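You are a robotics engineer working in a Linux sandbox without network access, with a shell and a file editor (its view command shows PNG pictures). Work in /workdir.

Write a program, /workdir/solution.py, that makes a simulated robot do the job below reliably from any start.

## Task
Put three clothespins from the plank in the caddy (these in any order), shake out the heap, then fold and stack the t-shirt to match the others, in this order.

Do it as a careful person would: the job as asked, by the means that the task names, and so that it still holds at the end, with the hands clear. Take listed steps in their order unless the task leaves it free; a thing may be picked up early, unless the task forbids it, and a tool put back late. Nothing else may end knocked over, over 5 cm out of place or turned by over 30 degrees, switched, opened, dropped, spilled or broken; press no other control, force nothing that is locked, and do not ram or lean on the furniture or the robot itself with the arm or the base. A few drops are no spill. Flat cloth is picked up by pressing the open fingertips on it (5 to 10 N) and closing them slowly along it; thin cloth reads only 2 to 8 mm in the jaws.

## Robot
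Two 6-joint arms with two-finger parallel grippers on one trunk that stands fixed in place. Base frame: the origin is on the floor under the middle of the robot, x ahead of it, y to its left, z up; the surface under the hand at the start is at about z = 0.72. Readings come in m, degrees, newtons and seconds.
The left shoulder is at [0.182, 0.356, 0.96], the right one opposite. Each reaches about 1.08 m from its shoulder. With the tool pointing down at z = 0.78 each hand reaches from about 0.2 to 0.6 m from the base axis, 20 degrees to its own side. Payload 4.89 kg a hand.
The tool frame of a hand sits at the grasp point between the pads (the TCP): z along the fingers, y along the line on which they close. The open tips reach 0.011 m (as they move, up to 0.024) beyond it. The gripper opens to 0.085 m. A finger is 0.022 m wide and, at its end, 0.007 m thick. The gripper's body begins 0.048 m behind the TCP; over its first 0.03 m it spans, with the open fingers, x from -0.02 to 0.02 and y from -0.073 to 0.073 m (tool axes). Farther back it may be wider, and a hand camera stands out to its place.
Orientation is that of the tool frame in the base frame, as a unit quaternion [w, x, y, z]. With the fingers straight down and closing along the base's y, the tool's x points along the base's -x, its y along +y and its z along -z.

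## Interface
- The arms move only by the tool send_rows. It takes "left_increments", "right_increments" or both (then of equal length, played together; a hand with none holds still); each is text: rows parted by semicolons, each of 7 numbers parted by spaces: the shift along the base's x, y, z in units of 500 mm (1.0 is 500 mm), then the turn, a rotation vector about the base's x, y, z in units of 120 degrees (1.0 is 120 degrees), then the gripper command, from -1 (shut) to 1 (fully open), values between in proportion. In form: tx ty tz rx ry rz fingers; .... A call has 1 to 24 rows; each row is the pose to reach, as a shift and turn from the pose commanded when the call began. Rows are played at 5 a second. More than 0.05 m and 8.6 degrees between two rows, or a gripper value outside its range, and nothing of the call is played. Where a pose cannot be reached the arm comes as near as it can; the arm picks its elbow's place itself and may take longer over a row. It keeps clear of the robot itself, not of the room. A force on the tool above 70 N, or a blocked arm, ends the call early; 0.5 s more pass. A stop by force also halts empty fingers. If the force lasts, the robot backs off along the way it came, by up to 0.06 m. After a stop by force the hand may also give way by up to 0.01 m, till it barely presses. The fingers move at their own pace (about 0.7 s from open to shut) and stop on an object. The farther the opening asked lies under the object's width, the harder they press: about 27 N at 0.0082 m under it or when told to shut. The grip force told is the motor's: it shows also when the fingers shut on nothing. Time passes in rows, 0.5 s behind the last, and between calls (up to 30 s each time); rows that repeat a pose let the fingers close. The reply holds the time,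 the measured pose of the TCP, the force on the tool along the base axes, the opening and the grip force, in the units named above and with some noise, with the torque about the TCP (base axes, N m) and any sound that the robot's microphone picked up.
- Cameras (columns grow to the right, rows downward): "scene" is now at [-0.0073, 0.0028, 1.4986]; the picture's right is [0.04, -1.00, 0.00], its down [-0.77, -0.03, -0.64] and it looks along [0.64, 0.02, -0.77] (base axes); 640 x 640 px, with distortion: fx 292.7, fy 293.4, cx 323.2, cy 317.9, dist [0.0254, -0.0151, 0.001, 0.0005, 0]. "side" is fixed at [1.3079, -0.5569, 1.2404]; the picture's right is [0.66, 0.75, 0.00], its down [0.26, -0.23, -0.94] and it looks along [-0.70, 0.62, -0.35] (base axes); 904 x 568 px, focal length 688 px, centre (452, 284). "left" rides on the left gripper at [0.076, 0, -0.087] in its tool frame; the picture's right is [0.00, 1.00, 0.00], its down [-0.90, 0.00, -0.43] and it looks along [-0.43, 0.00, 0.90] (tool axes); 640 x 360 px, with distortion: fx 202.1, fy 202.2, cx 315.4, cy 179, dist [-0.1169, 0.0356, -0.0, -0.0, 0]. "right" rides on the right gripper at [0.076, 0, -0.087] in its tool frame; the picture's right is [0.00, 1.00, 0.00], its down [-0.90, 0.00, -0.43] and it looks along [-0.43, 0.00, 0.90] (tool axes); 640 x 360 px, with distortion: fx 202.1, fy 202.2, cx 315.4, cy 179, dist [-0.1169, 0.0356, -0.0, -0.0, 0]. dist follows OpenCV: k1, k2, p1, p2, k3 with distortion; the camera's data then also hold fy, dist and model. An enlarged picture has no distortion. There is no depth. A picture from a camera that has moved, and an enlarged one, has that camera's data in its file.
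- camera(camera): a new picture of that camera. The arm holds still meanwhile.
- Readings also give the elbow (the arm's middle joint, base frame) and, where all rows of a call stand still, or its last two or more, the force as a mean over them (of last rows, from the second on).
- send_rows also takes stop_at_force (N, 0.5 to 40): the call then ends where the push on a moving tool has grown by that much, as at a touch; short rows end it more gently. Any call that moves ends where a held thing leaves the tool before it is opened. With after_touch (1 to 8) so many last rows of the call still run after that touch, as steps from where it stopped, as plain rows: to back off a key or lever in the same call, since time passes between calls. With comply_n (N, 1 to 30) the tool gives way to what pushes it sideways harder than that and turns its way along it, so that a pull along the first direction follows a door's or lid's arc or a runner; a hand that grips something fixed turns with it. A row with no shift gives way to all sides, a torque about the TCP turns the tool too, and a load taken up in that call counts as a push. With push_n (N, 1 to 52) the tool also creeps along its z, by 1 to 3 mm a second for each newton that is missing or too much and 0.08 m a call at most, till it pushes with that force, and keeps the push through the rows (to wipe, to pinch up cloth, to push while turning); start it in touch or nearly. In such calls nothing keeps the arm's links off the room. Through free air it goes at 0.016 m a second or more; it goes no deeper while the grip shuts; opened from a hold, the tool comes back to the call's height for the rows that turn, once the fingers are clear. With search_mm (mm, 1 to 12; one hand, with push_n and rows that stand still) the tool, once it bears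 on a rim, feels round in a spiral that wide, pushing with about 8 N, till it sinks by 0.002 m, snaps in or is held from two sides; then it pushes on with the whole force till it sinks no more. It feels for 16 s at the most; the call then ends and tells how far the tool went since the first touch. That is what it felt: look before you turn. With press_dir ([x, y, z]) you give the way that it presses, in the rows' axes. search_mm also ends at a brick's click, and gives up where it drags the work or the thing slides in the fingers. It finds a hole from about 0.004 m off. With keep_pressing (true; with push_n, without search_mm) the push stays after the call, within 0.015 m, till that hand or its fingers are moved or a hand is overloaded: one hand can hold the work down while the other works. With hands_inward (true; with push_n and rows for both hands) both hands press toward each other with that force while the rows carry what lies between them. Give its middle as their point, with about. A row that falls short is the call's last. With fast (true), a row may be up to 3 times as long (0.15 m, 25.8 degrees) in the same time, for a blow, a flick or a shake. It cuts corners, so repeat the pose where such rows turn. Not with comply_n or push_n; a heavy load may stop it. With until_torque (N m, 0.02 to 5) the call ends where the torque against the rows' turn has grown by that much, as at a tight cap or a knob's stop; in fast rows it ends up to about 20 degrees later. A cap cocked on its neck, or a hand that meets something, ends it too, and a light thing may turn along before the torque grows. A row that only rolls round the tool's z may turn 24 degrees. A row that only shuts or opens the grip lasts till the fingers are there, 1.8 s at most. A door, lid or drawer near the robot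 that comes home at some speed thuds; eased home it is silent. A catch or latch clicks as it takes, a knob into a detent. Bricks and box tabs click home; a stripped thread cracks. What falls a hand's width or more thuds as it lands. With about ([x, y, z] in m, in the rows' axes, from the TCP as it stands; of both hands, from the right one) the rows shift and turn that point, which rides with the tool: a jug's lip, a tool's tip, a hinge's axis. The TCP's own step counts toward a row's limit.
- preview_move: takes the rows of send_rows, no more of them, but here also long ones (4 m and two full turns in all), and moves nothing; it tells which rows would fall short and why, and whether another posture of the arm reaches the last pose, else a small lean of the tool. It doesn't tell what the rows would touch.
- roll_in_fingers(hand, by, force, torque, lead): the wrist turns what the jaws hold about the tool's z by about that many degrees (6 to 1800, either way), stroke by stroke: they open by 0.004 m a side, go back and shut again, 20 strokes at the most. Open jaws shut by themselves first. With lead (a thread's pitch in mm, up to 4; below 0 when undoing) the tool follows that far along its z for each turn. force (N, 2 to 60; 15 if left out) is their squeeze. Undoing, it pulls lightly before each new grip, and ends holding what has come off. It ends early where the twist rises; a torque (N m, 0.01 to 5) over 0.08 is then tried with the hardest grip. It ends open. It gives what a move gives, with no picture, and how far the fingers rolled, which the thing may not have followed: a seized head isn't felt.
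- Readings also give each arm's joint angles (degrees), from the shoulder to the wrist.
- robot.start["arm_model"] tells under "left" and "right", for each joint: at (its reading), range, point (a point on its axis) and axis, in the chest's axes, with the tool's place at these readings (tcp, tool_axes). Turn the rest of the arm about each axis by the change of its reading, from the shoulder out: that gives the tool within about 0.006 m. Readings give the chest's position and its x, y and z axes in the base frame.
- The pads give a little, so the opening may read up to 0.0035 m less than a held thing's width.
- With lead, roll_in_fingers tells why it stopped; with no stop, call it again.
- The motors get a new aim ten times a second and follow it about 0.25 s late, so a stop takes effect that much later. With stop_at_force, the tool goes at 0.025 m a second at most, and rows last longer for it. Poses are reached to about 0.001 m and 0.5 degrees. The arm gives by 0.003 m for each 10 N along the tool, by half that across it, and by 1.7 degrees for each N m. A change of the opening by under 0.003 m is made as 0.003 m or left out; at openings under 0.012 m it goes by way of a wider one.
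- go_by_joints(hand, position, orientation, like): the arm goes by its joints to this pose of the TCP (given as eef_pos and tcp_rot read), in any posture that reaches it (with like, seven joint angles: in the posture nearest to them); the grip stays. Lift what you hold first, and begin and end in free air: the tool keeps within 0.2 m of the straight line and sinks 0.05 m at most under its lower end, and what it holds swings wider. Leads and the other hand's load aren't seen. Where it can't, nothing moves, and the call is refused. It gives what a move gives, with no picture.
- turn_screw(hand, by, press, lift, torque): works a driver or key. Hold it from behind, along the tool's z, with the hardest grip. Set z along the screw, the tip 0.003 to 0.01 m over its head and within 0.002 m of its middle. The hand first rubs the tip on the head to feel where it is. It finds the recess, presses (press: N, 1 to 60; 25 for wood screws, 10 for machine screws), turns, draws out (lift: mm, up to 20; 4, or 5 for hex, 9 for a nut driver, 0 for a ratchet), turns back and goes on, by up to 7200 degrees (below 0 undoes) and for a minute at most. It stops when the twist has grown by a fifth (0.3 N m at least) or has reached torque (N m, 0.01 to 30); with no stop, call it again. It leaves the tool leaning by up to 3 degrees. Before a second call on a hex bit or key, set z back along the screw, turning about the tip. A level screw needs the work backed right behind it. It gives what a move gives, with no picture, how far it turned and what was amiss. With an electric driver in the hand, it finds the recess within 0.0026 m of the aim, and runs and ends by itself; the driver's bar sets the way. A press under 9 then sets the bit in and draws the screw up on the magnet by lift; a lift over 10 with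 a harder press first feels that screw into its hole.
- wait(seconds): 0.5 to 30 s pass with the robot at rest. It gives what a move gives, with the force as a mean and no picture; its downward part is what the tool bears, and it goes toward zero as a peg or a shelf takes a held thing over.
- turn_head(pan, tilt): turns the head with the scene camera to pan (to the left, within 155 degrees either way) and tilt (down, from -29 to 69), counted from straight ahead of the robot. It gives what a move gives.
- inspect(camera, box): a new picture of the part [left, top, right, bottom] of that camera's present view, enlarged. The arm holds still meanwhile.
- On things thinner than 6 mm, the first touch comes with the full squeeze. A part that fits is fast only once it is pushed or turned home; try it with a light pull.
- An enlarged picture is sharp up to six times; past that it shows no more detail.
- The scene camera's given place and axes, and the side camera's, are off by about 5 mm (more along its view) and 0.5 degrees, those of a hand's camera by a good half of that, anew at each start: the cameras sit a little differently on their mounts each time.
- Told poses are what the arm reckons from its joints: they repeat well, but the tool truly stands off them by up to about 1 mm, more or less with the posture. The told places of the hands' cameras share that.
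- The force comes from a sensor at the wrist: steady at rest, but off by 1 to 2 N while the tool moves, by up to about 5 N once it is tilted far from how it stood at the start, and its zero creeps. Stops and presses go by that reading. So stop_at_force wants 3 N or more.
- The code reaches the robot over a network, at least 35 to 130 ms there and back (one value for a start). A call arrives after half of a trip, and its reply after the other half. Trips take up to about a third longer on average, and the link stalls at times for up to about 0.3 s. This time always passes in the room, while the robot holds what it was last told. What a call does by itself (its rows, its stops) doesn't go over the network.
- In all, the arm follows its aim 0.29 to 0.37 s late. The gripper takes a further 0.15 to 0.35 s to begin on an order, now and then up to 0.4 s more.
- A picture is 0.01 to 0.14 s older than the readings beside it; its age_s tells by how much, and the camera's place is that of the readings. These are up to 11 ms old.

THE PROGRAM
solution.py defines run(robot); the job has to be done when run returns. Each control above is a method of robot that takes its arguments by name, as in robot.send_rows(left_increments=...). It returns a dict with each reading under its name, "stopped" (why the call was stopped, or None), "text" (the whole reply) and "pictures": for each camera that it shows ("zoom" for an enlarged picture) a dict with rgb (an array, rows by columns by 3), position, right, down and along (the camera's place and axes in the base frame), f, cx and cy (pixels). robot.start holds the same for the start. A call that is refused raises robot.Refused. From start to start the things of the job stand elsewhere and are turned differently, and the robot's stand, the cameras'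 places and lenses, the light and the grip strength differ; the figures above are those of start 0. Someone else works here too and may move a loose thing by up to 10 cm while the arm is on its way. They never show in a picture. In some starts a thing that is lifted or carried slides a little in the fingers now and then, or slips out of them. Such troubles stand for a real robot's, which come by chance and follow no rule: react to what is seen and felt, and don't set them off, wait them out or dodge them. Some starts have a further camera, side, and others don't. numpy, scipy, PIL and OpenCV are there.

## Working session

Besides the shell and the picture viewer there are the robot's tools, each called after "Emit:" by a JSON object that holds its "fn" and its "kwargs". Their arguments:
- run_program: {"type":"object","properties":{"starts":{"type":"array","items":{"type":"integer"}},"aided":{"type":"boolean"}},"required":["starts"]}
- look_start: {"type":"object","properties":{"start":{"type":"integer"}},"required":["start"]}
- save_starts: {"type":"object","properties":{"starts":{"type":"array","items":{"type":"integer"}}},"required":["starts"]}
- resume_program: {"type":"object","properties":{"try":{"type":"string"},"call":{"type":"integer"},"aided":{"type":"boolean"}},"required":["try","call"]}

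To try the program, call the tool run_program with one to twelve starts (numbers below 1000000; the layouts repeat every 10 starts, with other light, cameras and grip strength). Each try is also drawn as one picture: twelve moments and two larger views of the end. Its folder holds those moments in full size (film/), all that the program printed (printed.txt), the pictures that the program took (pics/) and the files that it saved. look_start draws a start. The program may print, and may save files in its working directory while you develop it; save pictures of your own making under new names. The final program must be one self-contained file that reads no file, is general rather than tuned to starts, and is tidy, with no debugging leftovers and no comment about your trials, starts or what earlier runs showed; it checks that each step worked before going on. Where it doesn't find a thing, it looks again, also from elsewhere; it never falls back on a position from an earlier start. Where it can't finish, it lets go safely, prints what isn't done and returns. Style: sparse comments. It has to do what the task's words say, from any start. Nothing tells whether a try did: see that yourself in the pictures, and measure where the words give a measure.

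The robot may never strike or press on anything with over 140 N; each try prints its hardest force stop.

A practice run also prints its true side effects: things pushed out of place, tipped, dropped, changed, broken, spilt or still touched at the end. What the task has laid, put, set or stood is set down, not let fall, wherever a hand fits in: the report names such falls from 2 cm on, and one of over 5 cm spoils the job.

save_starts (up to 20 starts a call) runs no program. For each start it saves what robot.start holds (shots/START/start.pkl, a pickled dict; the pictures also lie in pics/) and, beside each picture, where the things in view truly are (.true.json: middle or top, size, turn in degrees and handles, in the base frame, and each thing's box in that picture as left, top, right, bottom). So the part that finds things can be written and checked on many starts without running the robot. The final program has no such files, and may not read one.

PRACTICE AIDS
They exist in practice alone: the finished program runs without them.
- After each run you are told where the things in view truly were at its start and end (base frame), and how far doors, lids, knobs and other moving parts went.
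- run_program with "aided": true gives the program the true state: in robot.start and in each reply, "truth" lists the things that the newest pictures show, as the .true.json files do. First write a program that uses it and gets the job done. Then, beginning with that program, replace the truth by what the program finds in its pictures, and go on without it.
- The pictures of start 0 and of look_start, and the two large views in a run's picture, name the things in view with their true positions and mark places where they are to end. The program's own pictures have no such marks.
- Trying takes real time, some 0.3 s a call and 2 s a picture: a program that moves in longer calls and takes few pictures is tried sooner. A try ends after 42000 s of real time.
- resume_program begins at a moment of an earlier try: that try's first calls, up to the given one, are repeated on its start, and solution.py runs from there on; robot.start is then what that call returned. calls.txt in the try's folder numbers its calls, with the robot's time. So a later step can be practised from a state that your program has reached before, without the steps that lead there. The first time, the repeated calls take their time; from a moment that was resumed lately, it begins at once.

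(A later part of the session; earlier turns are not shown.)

```bash
cd /workdir && cat src/d_pins.py && cat src/layouts.py && cat t4.py && cat an.py && ls && ls tries 2>/dev/null | tail -30
```

```text
def pin_templates(cell, side=(0.0, 0.0)):
    """A pin lying flat and one on its edge: dark in its gaps, round it and on the side that the camera sees."""
    cells = square_cells(0.063, cell)
    top = inward(PIN, cells) + 0.0005
    flank = np.max([inward(PIN, cells - share * np.array(side)) for share in (0.5, 1)], 0) > 0
    ahead, aside = cells[..., 0], np.abs(cells[..., 1])
    gaps = (aside < 0.2 * (-0.01 - ahead)) | (aside + 0.7 * np.abs(ahead - 0.023) < 0.003)
    shadow = np.where(top < 0, np.maximum(flank, 0.8 * over(1 + top / 0.009)), 0)
    near, templates = top > -0.016, []
    for dark in (np.maximum(shadow, 0.8 * gaps * (top > 0)), shadow):
        centred = near * (dark - dark[near].mean())
        templates.append(np.float32(centred / over(centred).sum()))
    return templates


def darkness(colours, cell):
    grey = cv2.GaussianBlur(colours[..., :2].mean(-1), (0, 0), 0.5)
    usual = cv2.medianBlur(grey.astype(np.uint8), int(0.05 / cell) | 1) + 1.0
    return np.clip(1 - grey / usual, -0.05, 0.25)


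def pin_shadows(scene, grid, pictures, z):
    """Darkness on the bare wood, as a mean of the pictures that see it."""
    total, count = 0, 0
    for picture in pictures:
        colours = grid.warp(picture, z)
        hidden = (redness(colours) > 0.6) | (blueness(colours) > 0.5) | (colours[..., 0] < 0.6 * np.percentile(colours[..., 0], 85))
        clear = ~morph(morph(hidden, cv2.MORPH_OPEN, 0.025 / grid.cell), cv2.MORPH_DILATE, 0.02 / grid.cell)
        total, count = total + darkness(colours, grid.cell) * clear, count + clear
    wood = (scene.table.distance(grid.xy) < -0.012) & (scene.board.distance(grid.xy) > 0.025) & (scene.caddy.distance(grid.xy) > 0.008)
    return total / np.maximum(count, 1) * wood * np.where(np.abs(scene.plank.distance(grid.xy) - 0.002) < 0.004, 0.5, 1)


def find_pins(scene, pictures, area, most):
    """What looks most like pins in the area, the clearest first."""
    grid = Grid(area, 0.002, 0.06)
    dark, (flat, on_edge) = pin_shadows(scene, grid, pictures, TABLE_Z + 0.022), pin_templates(grid.cell)
    bias, pins = -9.0 * (area.distance(grid.xy) > 0), []
    for _ in range(most):
        pin, score = max(grid.match([(dark, flat)], np.arange(0, 360, 10), bias),
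                         grid.match([(dark, on_edge)], np.arange(0, 180, 10), bias), key=lambda found: found[1])
        if score < 0.045:
            break
        pins.append(Box(pin.centre, pin.yaw, *np.ptp(PIN, axis=0)))
        dark[pins[-1].distance(grid.xy) < 0.01] = 0
    return pins


def on_plank(scene, pin):
    return scene.plank.distance(pin.at(np.linspace(-0.036, 0.036, 7))).min() < -0.002


def fit_pin(scene, picture, pin):
    """A pin's exact place in a close picture, and how sure that is."""
    raised = 1 if scene.plank.distance(pin.centre) < 0 else 0.65 * on_plank(scene, pin)
    top = TABLE_Z + PIN_HEIGHT + raised * (PLANK_Z - TABLE_Z)
    camera = np.array(picture['position'])
    side = pin.local(camera[:2]) * PIN_HEIGHT / (camera[2] - top)
    grid = Grid(around(pin.centre, 0.085), 0.001)
    dark, bias = pin_shadows(scene, grid, [picture], top), -9.0 * (norm(grid.xy - pin.centre) > 0.02)
    found, score = max((grid.match([(dark, template)], pin.yaw + turn + np.arange(-12, 13, 3), bias)
                        for turn, sign in ((0, 1), (180, -1)) for template in pin_templates(grid.cell, sign * side)),
                       key=lambda fit: fit[1])
    return Box(found.centre, found.yaw, pin.length, pin.width), score


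class Pins:
    """Gathers the pins into the caddy, and moves the caddy."""

    def __init__(self, rig, scene):
        self.rig, self.scene, self.hand = rig, scene, scene.inner
        self.loose, self.lane_yaw = [], None

    def search(self, wide):
        """Looks over the plank and round it; a wide search has other views and takes in more of the table."""
        scene, hand = self.scene, self.hand
        spots = [(-0.24, 0.0), (0.0, 0.0), (0.17, 0.0)] if wide < 2 else list(itertools.product((-0.3, -0.05, 0.17), (0.2, -0.1)))
        yaw, pictures = 0 if wide == 1 else 90 * SIDE[hand], []
        for x, y in spots:
            xy = np.array([np.clip(scene.plank.centre[0] + x, scene.near + 0.1, scene.near + 0.72), scene.plank.centre[1] + scene.side * y])
            pictures.append(scene.look(hand, xy, 0.4, yaw, box=CLEAR_VIEW))
        plank, score = find_plank(pictures[1:2] if wide < 2 else pictures[2:4], around(scene.plank.centre, 0.12))
        if score > 0.35:
            scene.plank = plank
        area = Box((scene.table.centre[0], scene.plank.centre[1]), 0.0, scene.table.length, 0.9 if wide == 2 else 0.56)
        self.loose = find_pins(scene, pictures, area, 5 + wide)

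    def grip_for(self, pin):
        """The hand's pose for a pin, and how far along the hand's x the pin's middle will then lie."""
        scene, hand = self.scene, self.hand
        flip, skew, pitch, roll, shift, offset = combinations(
            (0, 180), (0, 15, -15, 30, -30, 45, -45), (0, 12, 22, 30, 36, -12, -22, -32, -42, -50, -57), (0, 10, -10),
            (0, 0.012, -0.012, 0.022, -0.022), (0, 0.005, -0.005))
        yaw = natural_yaw(hand, pin.yaw + flip + skew, pin.centre)
        grip = Box(pin.at(shift), yaw)
        grip.centre = grip.at(0, offset)
        gap = (pin.width + 0.022 * np.abs(sine(skew))) / sine(90 - skew) + 0.022
        fingers = np.array([grip.at(ahead, side * (gap / 2 + out)) for ahead in (-0.011, 0.011) for side in (1, -1) for out in (0, 0.008)])
        room = scene.plank.distance(fingers).min(0)
        cost = 0.6 * np.abs(skew) + 0.5 * np.abs(pitch) + 2 * np.abs(roll) + 500 * np.abs(shift) + 800 * np.abs(offset)
        if on_plank(scene, pin):
            level = np.where((room > 0.006) & (scene.plank.distance(pin.centre) > 0), TABLE_Z + 0.007, PLANK_Z)
        else:
            level, cost = TABLE_Z, cost + 5000 * over(0.007 - room)
        for other in [scene.board, scene.caddy] + [p for p in self.loose if norm(p.centre - pin.centre) > 0.018]:
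            cost += 3000 * over(0.006 - other.distance(fingers).min(0))
        z = level + 0.001 + 0.011 * np.abs(sine(pitch)) + (gap / 2 + 0.007) * np.abs(sine(roll)) / 2
        poses = to(grip.centre, z, yaw, grip.along * pitch[:, None] + grip.across * roll[:, None], gap)
        best = (cost + scene.clash(hand, poses)).argmin()
        return poses[best], -shift[best] * np.sign(toward(yaw[best]) @ pin.along)

    def pick(self, pin):
        """Looks close and takes the pin; gives where its middle is in the hand, or None."""
        rig, scene, hand = self.rig, self.scene, self.hand
        for aside in (0, 0.004, -0.004):
            picture = scene.look(hand, pin.centre, 0.24, box=CLEAR_VIEW)
            pin, score = fit_pin(scene, picture, pin)
            if score < 0.095:
                return None
            pose, middle = self.grip_for(pin)
            pose[:2] += aside * toward(pose[3] + 90)
            above = pose.copy()
            above[2] += 0.03
            rig.move(*rig.travel(hand, above))
            touched = rig.move({hand: pose, 'pace': 0.01}, touch=4)
            if not touched or rig.pose[hand][2] < pose[2] + 0.005:
                rig.move({hand: to(z=max(pose[2], rig.pose[hand][2] + 0.003 * touched), gap=pose[6])},
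                         {hand: to(gap=0.022)}, {hand: to(gap=0), 'rows': 3})
                if 0.009 < rig.gap(hand) < 0.026:
                    return middle
            rig.move({hand: to(gap=pose[6])}, {hand: to(z=above[2]), 'pace': FINE})
        return None

    def place(self, middle, lane):
        """Sets the held pin down on the caddy's floor."""
        rig, scene, hand = self.rig, self.scene, self.hand
        pitch = rig.pose[hand][4:6] @ toward(rig.pose[hand][3])
        for attempt in range(3):
            if self.lane_yaw is None:
                self.lane_yaw = scene.caddy.yaw
                self.lane_yaw += 90 * (abs(wrap(self.lane_yaw - heading(scene.caddy.centre - AXIS[hand]), 180)) > 45)
            caddy = scene.see_caddy(yaw=rig.nearest_yaw(hand, self.lane_yaw, scene.caddy.centre), gap=0)
            if not rig.holds(hand):
                raise Trouble('the pin has slipped')
            self.lane_yaw += wrap(caddy.yaw - self.lane_yaw, 90)
            yaw, lean = rig.nearest_yaw(hand, self.lane_yaw, caddy.centre), np.clip(pitch, -28, 28)
            xy = Box(caddy.centre, self.lane_yaw).at(0, lane * (1 - attempt / 2)) - middle * toward(yaw)
            floor = TABLE_Z + 0.005 + 0.011 * abs(sine(lean))
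            rig.move(*rig.travel(hand, to(xy, CADDY_Z + 0.03, yaw, lean * toward(yaw))))
            rig.move({hand: to(z=floor), 'pace': 0.01}, touch=4)
            if rig.pose[hand][2] < floor + 0.028:
                break
        rig.move({hand: to(gap=0.029), 'rows': 3}, {hand: to(z=CADDY_Z + 0.04), 'pace': 0.015})

    def count(self):
        """How many pins the caddy holds, by the wood that shows in it."""
        caddy = self.scene.see_caddy()
        grid = Grid(Box(caddy.centre, caddy.yaw, 0.15, 0.15), 0.001)
        colours = grid.warp(self.rig.picture(self.hand, CLEAR_VIEW), TABLE_Z + 0.02)
        wood = blobs(ratio(colours, 0, 2) > 0.05, 150)
        return int(round(sum(part.sum() for part in wood if caddy.distance(grid.xy[part]).max() < 0.002) / 1400))

    def gather(self, inside=0):
        rig, hand, searches = self.rig, self.hand, 0
        while inside < 3:
            if not self.loose:
                if searches == 6:
                    raise Trouble('only %d pins are in the caddy' % inside)
                self.search(searches % 3)
                searches += 1
                continue
            try:
                middle = self.pick(self.loose.pop(0))
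                if middle is None:
                    continue
                self.place(middle, (0.027, -0.027, 0)[inside])
            except Trouble:
                rig.move({hand: to(gap=0.04)})
                self.loose = []
            inside = self.count()
        self.loose = []

    def way_for_caddy(self, start, end):
        """A point to pass on the way that keeps the caddy clear of the pile, the pins and the table's edge."""
        scene = self.scene
        via = Grid(scene.table, 0.03).xy.reshape(-1, 2)
        share = np.linspace(0.15, 1, 8)[:, None, None]
        path = np.concatenate([start + share * (via - start), end + share * (via - end)])
        cost = norm(via - start) + norm(via - end) + 20 * over(scene.table.distance(path) + 0.08).sum(0)
        cost += 20 * over(0.29 - reach(self.hand, path)).sum(0) + 20 * over(0.11 - scene.pile.distance(path)).sum(0)
        for pin in self.loose:
            cost += (10 if on_plank(scene, pin) else 1) * over(0.1 - pin.distance(path)).sum(0)
        return via[cost.argmin()]

    def move_caddy(self, end, pace):
        """Carries the caddy by a wall, just off the table and without turning it."""
        rig, scene, hand = self.rig, self.scene, self.hand
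        for _ in range(5):
            caddy = scene.see_caddy()
            if norm(caddy.centre - end) < 0.02:
                return
            wall, flip = combinations(caddy.yaw + np.arange(0, 360, 90), (90, -90))
            offset = 0.0655 * toward(wall)
            yaw = natural_yaw(hand, wall + flip, caddy.centre + offset)
            poses, ends = (to(xy + offset, CADDY_Z - 0.018, yaw, (0, 0), 0.04) for xy in (caddy.centre, end))
            cost = scene.clash(hand, poses, caddy=0) + scene.clash(hand, ends, caddy=0)
            for thing in self.loose + [scene.plank, scene.pile]:
                cost += 500 * over(0.05 - thing.distance(poses[:, :2]))
            pose, offset = poses[cost.argmin()], offset[cost.argmin()]
            try:
                rig.move(*rig.travel(hand, to(pose[:2], CADDY_Z + 0.025, pose[3], (0, 0), 0.04)))
                if not rig.move({hand: pose, 'pace': 0.01}, touch=4):
                    rig.move({hand: to(gap=0.014), 'rows': 2}, {hand: to(gap=0), 'rows': 4})
                if rig.holds(hand):
                    rig.move({hand: to(z=pose[2] + 0.024), 'pace': 0.01},
                             {hand: to(self.way_for_caddy(caddy.centre, end) + offset), 'pace': pace}, {hand: to(end + offset), 'pace': pace})
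                    rig.move({hand: to(z=pose[2] - 0.012), 'pace': 0.005}, touch=3)
            except Trouble:
                pass
            scene.caddy = Box(rig.pose[hand][:2] - offset, caddy.yaw, caddy.length, caddy.width)
            rig.move({hand: to(gap=0.03), 'rows': 3}, {hand: to(z=CADDY_Z + 0.04), 'pace': 0.015})
        raise Trouble('the caddy does not get to its place')

    def parking_place(self, work):
        """A place for the caddy at the pile's end of the table, out of the way of the pile's place of work."""
        scene = self.scene
        xy = np.vstack([Grid(scene.table, 0.02).xy.reshape(-1, 2), scene.caddy.centre])
        span = reach(self.hand, xy)
        way = norm(xy - scene.caddy.centre)
        cost = scene.side * xy[:, 1] + 0.1 * way + 0.15 * (way > 0)
        cost += 10 * (over(scene.table.distance(xy) + 0.105) + over(0.19 - scene.bench.distance(xy)) + over(0.33 - span) + over(span - 0.88))
        for thing, room in [(scene.board, 0.12), (scene.plank, 0.11), (work, 0.135)] + [(pin, 0.13) for pin in self.loose]:
            cost += 10 * over(room - thing.distance(xy))
        return xy[cost.argmin()]


# heap, near, end, caddy, plank, pile
LAYOUTS={0:((.668,-.204),.31,-.39,(.521,.262,-140),(.85,.435,0),(.933,.692,4)),1:((.589,-.317),.21,-.5,(.489,.235,23),(.759,.293,-1),(.838,.592,0)),
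2:((.626,-.714),.25,-.85,(.59,-.027,172),(.766,-.028,0),(.851,.253,4)),3:((.785,.112),.255,.31,(.655,-.36,-108),(.545,-.52,0),(.508,-.81,183)),
4:((.687,-.353),.3,-.5,(.762,.195,64),(.86,.295,-4),(.925,.583,1)),5:((.586,-.268),.3,-.46,(.701,.299,126),(.85,.375,0),(.93,.63,0)),
6:((.784,.017),.26,.2,(.835,-.808,100),(.581,-.614,1),(.474,-.88,181)),7:((.627,-.486),.26,-.65,(.48,.06,-13),(.81,.16,5),(.84,.44,7)),
8:((.693,-.237),.31,-.39,(.458,.45,-15),(.834,.417,-6),(.917,.71,1)),9:((.596,-.39),.22,-.5,(.617,.219,-69),(.764,.318,-7),(.812,.601,8))}
import sys,time; sys.path.insert(0,'/workdir')
from ld import *
M=mod('a_rig.py','b_see.py','c_scene.py','d_pins.py','e_line.py','f_pile.py','g_shirt.py'); globals().update({k:v for k,v in vars(M).items() if k[0]!='_'})
np.set_printoptions(precision=3,suppress=True,linewidth=200)
L=mod('layouts.py').LAYOUTS
def known(k):
    h,n,e,c,p,q=L[k]; S=Scene.__new__(Scene); S.table=Box((n+.415,e-np.sign(e)*.645),0.,.83,1.29); S.caddy=Box(c[:2],c[2],.135,.135); S.plank=Box(p[:2],p[2],.32,.15); S.pile=Box(q[:2],q[2],.354,.278)
    S.inner='left' if S.pile.centre[1]>S.table.centre[1] else 'right'; S.outer,S.side=OTHER[S.inner],-SIDE[S.inner]; S.near=n; S.end=e
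    S.bench=Box(S.table.at(0,-S.side*(.645+.53)),0.,2.,1.); S.board=Box(S.pile.at(-.008),S.pile.yaw,.37,.3); return S
def canvas(S):
    im=np.full((330,460,3),255,np.uint8); c=S.table.centre[1]
    def px(p): p=np.array(p); return np.round(np.stack([230-(p[...,1]-c)*280,340-p[...,0]*280-20],-1)).astype(np.int32)
    def box(B,col,t=1):
        cv2.polylines(im,[px(B.rim()[[0,1,3,2]])],True,col,t)
        if B.length>.35 and B.length<.7: cv2.circle(im,tuple(map(int,px(B.at(-B.length/2+.03)))),4,col,1)
    for B,col in ((S.table,(0,0,0)),(S.plank,(0,180,200)),(S.board,(60,90,120)),(S.caddy,(255,150,150))): box(B,col)
    for h in HANDS: cv2.circle(im,tuple(map(int,px(AXIS[h]))),20,(100,100,100),1)
    return im,px,box
if __name__=='__main__':
  ims=[]
  for k in range(10):
    S=known(k); P=Pile(None,S); t0=time.time(); W=P.work_place(); N=Pins(None,S); pins={}
    for t in ('high_s','midz0','midz1'):
        for q in pk('013_start%d'%k,t)[1]:
            if q['name']=='clothespin': pins[tuple(q['centre'])]=q
    N.loose=[Box(q['centre'][:2],q['yaw'],.08,.018) for q in pins.values()]
    park=N.parking_place(W); via=N.way_for_caddy(S.caddy.centre,park); im,px,box=canvas(S); box(W,(0,0,255),2)
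    cv2.polylines(im,[px([S.caddy.centre,via,park])],False,(255,0,0),1); S.caddy=Box(park,S.caddy.yaw,.135,.135); box(S.caddy,(255,0,0))
    print(k,'work',W.centre,W.yaw,'cost %.1f'%P.work_cost(W),'park',park,'%.1fs'%(time.time()-t0))
    for p in N.loose:
        box(p,(0,100,0)); g,m=N.grip_for(p); print('     pin',p.centre,p.yaw,'R%.2f'%reach(S.inner,p.centre),g,m,'clash %.1f'%S.clash(S.inner,g))
    ims.append(im)
  mont(ims,'v/m.jpg',4,330)
import sys,re,glob,os; sys.path.insert(0,'/workdir')
from t4 import *
def events(run):
    """(call number, text) for each log line"""
    n=0; out=[]
    for l in open(f'/workdir/runs/{run}/log.txt').read().split('\n'):
        m=re.match(r'  \[(\d+) ',l)
        if m: n=int(m[1])
        out.append((n,l))
    return out
def picn(run,n):
    calls=[m for m,l in events(run) if re.match(r'  \[\d+ (came|insp)',l)]; files=[f for f in sorted(glob.glob(f'/workdir/runs/{run}/pics/*.png')) if '/000_' not in f]
    return pic(files[calls.index(n)])
def pbox(l):
    m=re.search(r'Box\(\[ *(\S+) +(\S+?) *\] (\S+) (\S+) (\S+?)\)',l); v=list(map(float,m.groups())); return Box(v[:2],*v[2:])
def ortho(p,B,z,L=.52,W=.46,cell=.001):
    g=Grid(Box(B.centre,B.yaw,L,W),cell); im=g.warp(p,z).astype(np.uint8)[...,::-1].copy()
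    def px(xy): return np.round((g.box.local(np.array(xy))+[L/2,W/2])/cell)[...,::-1].astype(np.int32)
    return im,px
def label(im,t): cv2.putText(im,t,(5,22),0,.7,(255,0,0),2); return im
def overviews(run):
    ev=events(run); out=[]; tag='start'
    for i,(n,l) in enumerate(ev):
        m=re.match(r'> (hang_up|spread|fold_across|draw_out|put_down|stack)',l)
        if m: tag=m[1]
        if l.startswith('< overview'):
            ns=[m for m,t in ev[:i] if ' came ' in t][-2:]; out.append((tag,[picn(run,m) for m in ns],ev[i+2][1]))
    return out
def table_of(run): return [pbox(l) for n,l in events(run) if l.startswith('= find_table')][-1]
__pycache__
an.py
dbg.sh
ld.py
lib.py
mk.sh
mock.py
mock2.py
mock3.py
mock4.py
mont.py
old
oldbase.py
orth.py
pics
runs
shots
solution.py
src
start0
t4.py
v
```

```bash
cd /workdir && cat mock3.py mock4.py; cat /tmp/a1.py /tmp/a2.py /tmp/a3.py /tmp/t7.py; nproc; free -g
```

```text
import sys; sys.path.insert(0,'/workdir')
from t4 import *
import mock,os
def go(k,up=True,mess=False):
    M.effort_of=effort_of; S=known(k); R=mock.Mock(k); rig=Rig(R); S.rig=rig; P=Pile(rig,S); N=Pins(rig,S); S.caddy=Box(N.parking_place(P.work),S.caddy.yaw,.135,.135)
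    print(k,'work',P.work.centre,P.work.yaw,'effort %.0f'%P.effort(P.work),[round(effort_of(S,drape(P.work,p))[0]) for p in both_ways(CREASES)])
    S.clear(HANDS); sh=Shirt(rig,S,P); st={'stage':'heap','poly':np.array(L[k][0])+toward(np.arange(0,360,40))*.14,'chest':None}; plans={}; ims=[]
    def see(pictures,z=0):
        c=Cloth.__new__(Cloth); c.grid=g=sh.grid; s=st['stage']; pose=rig.pose; pl=st['poly']; c.chest=st['chest']
        if s=='hang_up' and rig.holds(S.outer):
            w=unit(pose[S.outer][4:6]); e=pose[S.outer][:2]; pl=np.array([e-.47*w,e-.2*w+.08*left_of(w),e-.2*w-.08*left_of(w)])
        if s=='open_diagonal':
            a=pose[S.inner][:2]; pl=np.array([a,a+[0,S.side*.7],a+[.44,S.side*.3]]); c.chest=Box(a,0.) if up else None
        c.mask=inward(pl,g.xy)>0; c.points=g.xy[c.mask]; return c
    sh.see=see
    def wrapm(o,name,pre=None,post=None):
        f=getattr(o,name)
        def g(*a,**kw):
            if pre: pre(*a)
            t=time.time(); r=f(*a,**kw)
            if post: post(r,time.time()-t,*a)
            return r
        setattr(o,name,g)
    for n in ('hang_up','open_diagonal','fold_across','spread','stack'):
        wrapm(sh,n,(lambda n: lambda *a: (st.update(stage=n),setattr(R,'tag',n)))(n))
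    pl=sh.plans
    def plans_(start,pair,shape,*a):
        for r in pl(start,pair,shape,*a): plans[tuple(r[1][-1])]=(pair,shape,r); yield r
    sh.plans=plans_; fits=[]; last={}
    def fitted(r,t,sc,stops,holding=None):
        fits.append(round(r[0]))
        if os.environ.get('V') and r[0]>float(os.environ['V']) and len(fits)<=int(os.environ.get('N',1)):
            ss=in_steps(stops,.17); ps={h:within_reach(h,poses_at(h,ss,*r[1][h]),2.5) for h in HANDS}; sk={h:skeleton(h,ps[h]) for h in HANDS}
            print('      fit',R.tag,r)
            for i in range(len(ss)): print('      ',' '.join('%s R%.2f t%3d c%4d j%4d |'%(ps[h][i,:3].round(2),reach(h,ps[h][i,:2]),norm(ps[h][i,4:6]),S.clash(h,ps[h][i]),sk[h][1][i]) for h in HANDS),'yaw %d gap %.3f'%(ss[i,2],apart(sk['left'][0][i],sk['right'][0][i])))
    M.effort_of=effort_of; wrapm(M,'effort_of',post=fitted)
    wrapm(sh.hands,'pinch_line',pre=lambda p,j: last.update(grip=p))
    wrapm(sh.hands,'legs',pre=lambda *s: last.update(stops=s))
    def laid(r,t,*a):
        print('  ',R.tag,r,'%.1fs'%t,fits,[tuple(map(int,v)) for v in sh.hands.style.values()],end=' '); fits.clear()
        if not r: return print()
        im,px,box=canvas(S); box(S.pile,(0,0,255)); box(P.work,(200,200,255)); stops=last['stops']
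        if tuple(stops[-1]) in plans:
            pair,shape,r=plans[tuple(stops[-1])]; l=line_through(*pair); e=stops[-1]; yaw=e[2]-l.yaw; f=Box(e[:2]-Box(0,yaw).at(*l.centre),yaw)
            st.update(stage='flat',poly=f.at(*shape.T),chest=f); cv2.polylines(im,[px(st['poly'])],True,(0,128,255),2); print('cost %.3f'%r[0],f.centre,round(yaw),end='')
        print()
        if 'grip' in last: s=last.pop('grip'); cv2.polylines(im,[px(list(tips_of(Box(s[:2],s[2],s[3])).values()))],False,(0,160,0),2)
        for s in stops: cv2.polylines(im,[px(list(tips_of(Box(s[:2],s[2],s[3])).values()))],False,(200,0,200),1)
        cv2.putText(im,'%d %s'%(k,R.tag),(5,320),0,.8,(0,0,0),2); ims.append(im)
    wrapm(sh,'lay',post=laid)
    ta=sh.hands.tauten; sh.hands.tauten=lambda line,z,most: ta(line,z,.7 if most>.72 else .5)
    def draw_out(): S.pile=P.work; P.drawn=True
    P.draw_out=draw_out
    ar=sh.advance; cnt=[0]
    def adv(first):
        cnt[0]+=1
        if cnt[0]>int(os.environ.get('C',6)): raise SystemError
        try: return ar(first)
        except Trouble as e: print('  TROUBLE',e); raise
    sh.advance=adv
    try: sh.do()
    except SystemError: print('  ENDLESS')
    print(k,'time %.0f calls %d'%(R.st['time_s'],R.n)); return ims
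if __name__=='__main__':
    ims=[]
    for k in sys.argv[1:]: ims+=go(int(k[0]),k[1:]!='d')[:4]
    if ims: mont(ims,'v/m.jpg',6 if len(ims)>9 else 3,190 if len(ims)>9 else 260)
import sys,os; sys.path.insert(0,'/workdir')
import t4,mock,numpy as np
def go(k):
    m=mock.load(); R=mock.Mock(k); K=t4.known(k); B=m.Box; st={'stage':'heap','poly':np.array(t4.L[k][0])+m.toward(np.arange(0,360,40))*.14,'chest':None}; plans={}
    def init(s,rig):
        s.__dict__.update({n:B(v.centre,v.yaw,v.length,v.width) if hasattr(v,'yaw') else v for n,v in K.__dict__.items()}); s.rig=rig; s.clear(m.HANDS)
    m.Scene.__init__=init
    def see_pile(s,*a,**k): s.look(s.inner,s.pile.centre,.44); return s.pile
    def see_caddy(s,**k): s.look(s.inner,s.caddy.centre,.2); return s.caddy
    m.Scene.see_pile,m.Scene.see_caddy=see_pile,see_caddy
    m.Pins.search=m.Pins.gather=lambda s,*a:None; m.Pins.count=lambda s:3
    mv=m.Rig.move
    def move(s,*L,**kw):
        o=mv(s,*L,**kw); return o or (R.tag=='draw_out' and 'touch' in kw)
    m.Rig.move=move
    def see(sh,pictures,z=0):
        S,rig=sh.scene,sh.rig; c=m.Cloth.__new__(m.Cloth); c.grid=g=sh.grid; s=R.tag; pose=rig.pose; pl=st['poly']; c.chest=st['chest']
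        if s=='hang_up' and rig.holds(S.outer):
            w=m.unit(pose[S.outer][4:6]); e=pose[S.outer][:2]; pl=np.array([e-.47*w,e-.2*w+.08*m.left_of(w),e-.2*w-.08*m.left_of(w)])
        if s=='open_diagonal':
            a=pose[S.inner][:2]; pl=np.array([a,a+[0,S.side*.7],a+[.44,S.side*.3]]); c.chest=B(a,0.) if k%2 else None
        c.mask=m.inward(pl,g.xy)>0; c.points=g.xy[c.mask]; return c
    m.Shirt.see=see
    for cls,n in [(m.Shirt,n) for n in ('hang_up','open_diagonal','fold_across','spread','stack')]+[(m.Pile,'draw_out'),(m.Pile,'push_home'),(m.Pins,'move_caddy')]:
        def mk(f,n):
            def g(*a): R.tag=n; return f(*a)
            return g
        setattr(cls,n,mk(getattr(cls,n),n))
    lay=m.Shirt.lay
    def lay_(s,plans,shape=None,jaw=None):
        o=lay(s,plans,shape,jaw)
        if o and shape is not None:
            f=min((p[3] for p in plans),key=lambda f:m.norm(f.at(.13 if shape is m.SHIRT else .02)-s.spot)); st.update(poly=f.at(*shape.T),chest=f); R.tag='flat'
        return o
    m.Shirt.lay=lay_
    ta=m.Hands.tauten; m.Hands.tauten=lambda s,line,z,most: ta(s,line,z,.7 if most>.72 else .5)
    m.run(R)
os.makedirs('/tmp/mock',exist_ok=True); os.chdir('/tmp/mock')
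for k in sys.argv[1:]:
    os.system('rm -f /tmp/mock/*'); print('start',k); go(int(k)); os.system("grep -c '^< best_stroke' log.txt; grep -A30 Traceback log.txt")
exec(open('/workdir/an.py').read())
ims=[]
for k in sys.argv[2:]:
    run='%s_start%s'%(sys.argv[1],k); ev=events(run)
    i=[j for j,(n,l) in enumerate(ev) if l.startswith('> push_home')][0]
    nb,B=[(n,pbox(l)) for n,l in ev[:i] if l.startswith('< see_pile')][-1]
    na=[n for n,l in ev[i:] if ' came ' in l][0]
    if k==sys.argv[2]: im,px=ortho(picn(run,nb),B,PILE_Z); cv2.polylines(im,[px(B.at(*PILE.T))],True,(0,255,0),1); ims.append(label(im,'before'))
    im,px=ortho(picn(run,na),B,PILE_Z+.012); cv2.polylines(im,[px(B.at(*PILE.T))],True,(0,255,0),1); ims.append(label(im,k))
mont(ims,'v/m.jpg',5,400)
exec(open('/workdir/an.py').read())
rows=[]; what=sys.argv[2]; N=int(sys.argv[3])
for k in sys.argv[4:]:
    run='%s_start%s'%(sys.argv[1],k); ev=events(run); S=known(int(k)%10)
    i=[j for j,(n,l) in enumerate(ev) if l.startswith('> '+what)][0]; ims=[]; last=None
    C=Box(S.pile.centre+[-.11*(1 if S.side<0 else -.3),S.side*.16],0.,.72,.8); g=Grid(C,.003)
    def px(xy): return np.round((np.array([C.length/2,C.width/2])-C.local(np.array(xy)))/.003)[...,::-1].astype(np.int32)
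    for n,l in ev[i+1:]:
        if l.startswith(('> overview','> move_caddy','> put_down')): break
        if ' came ' in l: last=n
        if l.startswith(('< see_pile','! see_pile')):
            im=g.warp(picn(run,last),PILE_Z-.012).astype(np.uint8)[::-1,::-1,::-1].copy()
            if l[0]=='<': cv2.polylines(im,[px(pbox(l).at(*PILE.T))],True,(0,255,0),1)
            ims.append(label(im,k))
        if l.startswith('< best_stroke'):
            v=list(map(float,re.findall(r'-?\d+\.\d*',l)[:4])); cv2.arrowedLine(ims[-1],tuple(map(int,px(v[:2]))),tuple(map(int,px(v[:2]+v[3]*toward(v[2])))),(255,0,0),2)
    rows+=(ims+[ims[0]*0]*N)[:N]
mont(rows,'v/m.jpg',N,220)
exec(open('/workdir/an.py').read())
ims=[]; tags=sys.argv[2].split(',')
for k in sys.argv[3:]:
    run='%s_start%s'%(sys.argv[1],k); T=table_of(run)
    for tag,P,l in overviews(run):
        if tag not in tags or not l.startswith('< pose'): continue
        B=pbox(l); half=tag=='fold_across'; C=Box(B.at(.02 if half else .15),B.yaw); L=.5 if half else .76
        (a,px),(b,_)=(ortho(p,C,TABLE_Z+.006,L,.84,.002) for p in P); wa,wb=(x.sum(-1,keepdims=True)>0 for x in(a,b))
        im=np.where(redness(a[...,::-1].astype(np.float32))[...,None]>=redness(b[...,::-1].astype(np.float32))[...,None]-.3,a,b); im=np.where(wa,im,b).copy()
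        cv2.polylines(im,[px(B.at(*(HALF if half else SHIRT).T))],True,(0,255,0),1); ims.append(label(im,k+' '+tag[:6]+' '+l.split()[-1][:4]))
mont(ims,'v/m.jpg',4 if 'fold_across' in tags else 5,250 if 'fold_across' in tags else 300)
import sys; sys.path.insert(0,'/workdir')
from t4 import *
ims=[]
for k in range(10):
    S=known(k); t0=time.time(); P=Pile(None,S); W=P.work; N=Pins(None,S)
    park=N.parking_place(W); im,px,box=canvas(S); box(W,(0,0,255),2); S.caddy=Box(park,S.caddy.yaw,.135,.135); box(S.caddy,(255,0,0))
    print(k,'work',W.centre,W.yaw,'cost %.1f'%P.work_cost(W),[round(float(drape_cost(W,p)),3) for p in both_ways(CREASES)],'park',park,'%.1fs'%(time.time()-t0))
    ims.append(im)
mont(ims,'v/m.jpg',4,250)
2
               total        used        free      shared  buff/cache   available
Mem:               3           0           3           0           0           3
Swap:              0           0           0
```

```bash
cd /workdir && python /tmp/a2.py 016 draw_out 7 0 1 5 6 13 8 && cp v/m.jpg v/m1.jpg && python /tmp/a2.py 016 draw_out 7 2 3 4 7 9 16 && cp v/m.jpg v/m2.jpg; ls runs/016_start0 runs/016_start0/film
```

```text
runs/016_start0:
calls.txt
d01_stretch_scene.jpg
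d01_stretch_side.jpg
d02_stretch_scene.jpg
d02_stretch_side.jpg
d03_open_diagonal0_scene.jpg
d03_open_diagonal0_side.jpg
d04_open_diagonal2_scene.jpg
d04_open_diagonal2_side.jpg
d05_spread0_scene.jpg
d05_spread0_side.jpg
d06_spread2_scene.jpg
d06_spread2_side.jpg
d07_fold_across0_scene.jpg
d07_fold_across0_side.jpg
d08_fold_across2_scene.jpg
d08_fold_across2_side.jpg
d09_spread0_scene.jpg
d09_spread0_side.jpg
d10_spread2_scene.jpg
d10_spread2_side.jpg
d11_fold_across0_scene.jpg
d11_fold_across0_side.jpg
d12_fold_across2_scene.jpg
d12_fold_across2_side.jpg
film
film.png
log.txt
pics
printed.txt
solution.py

runs/016_start0/film:
00_0s.png
01_15s.png
02_42s.png
03_62s.png
04_87s.png
05_108s.png
06_136s.png
07_168s.png
08_213s.png
09_256s.png
10_325s.png
11_383s.pngTraceback (most recent call last):
  File "/tmp/a2.py", line 5, in <module>
    i=[j for j,(n,l) in enumerate(ev) if l.startswith('> '+what)][0]; ims=[]; last=None
      ~~~~~~~~~~~~~~~~~~~~~~~~~~~~~~~~~~~~~~~~~~~~~~~~~~~~~~~~~~~^^^
IndexError: list index out of range
```

View /workdir/v/m1.jpg

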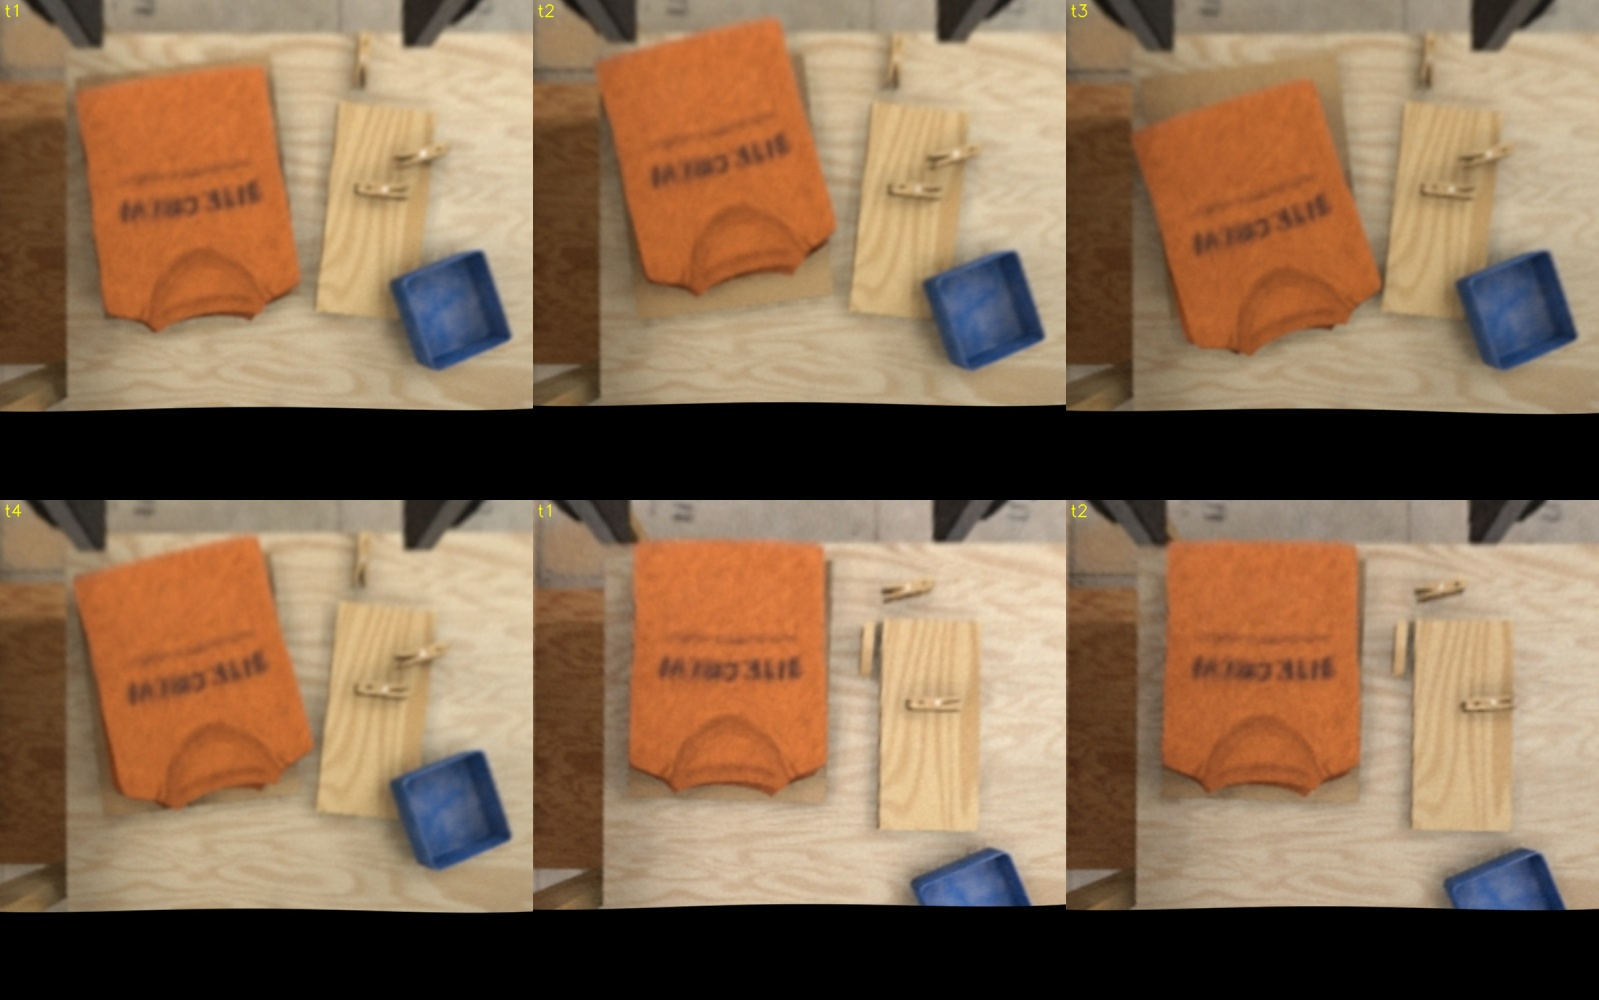

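View /workdir/v/m2.jpg

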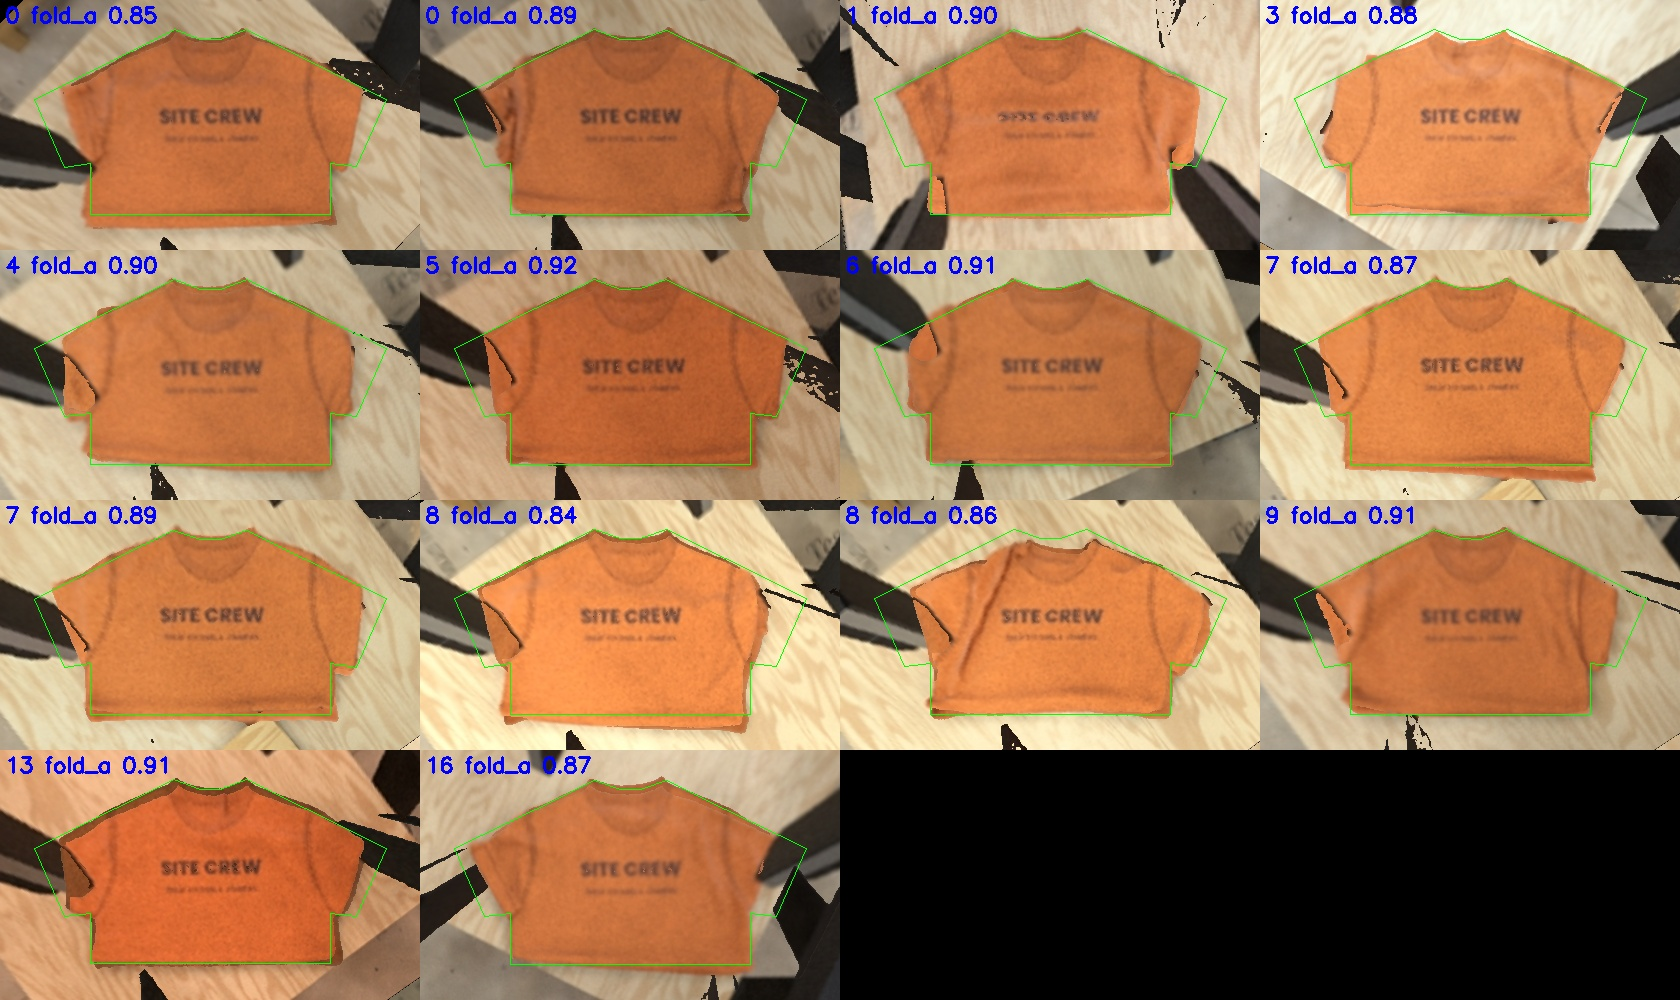

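```bash
cd /workdir && grep -l '^> draw_out' runs/016_start*/log.txt; for k in 0 1 2 3 4 5 6 7 8 9 13 16; do echo "== $k"; cat runs/016_start$k/printed.txt; done
```

```text
runs/016_start0/log.txt
runs/016_start1/log.txt
runs/016_start13/log.txt
runs/016_start16/log.txt
runs/016_start3/log.txt
runs/016_start4/log.txt
runs/016_start5/log.txt
runs/016_start6/log.txt
runs/016_start7/log.txt
runs/016_start9/log.txt
== 0
Not done: out of time
time 383.0 calls 188
== 1
Not done: out of time
time 317.0 calls 161
== 2
Not done: out of time
time 359.8 calls 174
== 3
The pins are in the caddy and the shirt is on its pile.
time 436.9 calls 220
== 4
Not done: putting the pile back (the pile is not in sight)
time 367.9 calls 195
== 5
Not done: putting the pile back (the pile is not in sight)
time 432.1 calls 217
== 6
Not done: putting the pile back (the pile is not back in its place)
time 539.7 calls 295
== 7
Not done: putting the pile back (the pile is not in sight)
time 419.9 calls 227
== 8
Not done: out of time
time 352.6 calls 195
== 9
Not done: putting the pile back (the pile is not back in its place)
time 469.6 calls 242
== 13
Not done: putting the pile back (the pile is not in sight)
time 453.8 calls 233
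== 16
The pins are in the caddy and the shirt is on its pile.
time 506.1 calls 263
```

```bash
cd /workdir && python /tmp/a2.py 016 draw_out 7 0 1 5 6 13 && cp v/m.jpg v/m1.jpg && python /tmp/a2.py 016 draw_out 7 3 4 7 9 16 && cp v/m.jpg v/m2.jpg
```

```text
(no output)
```

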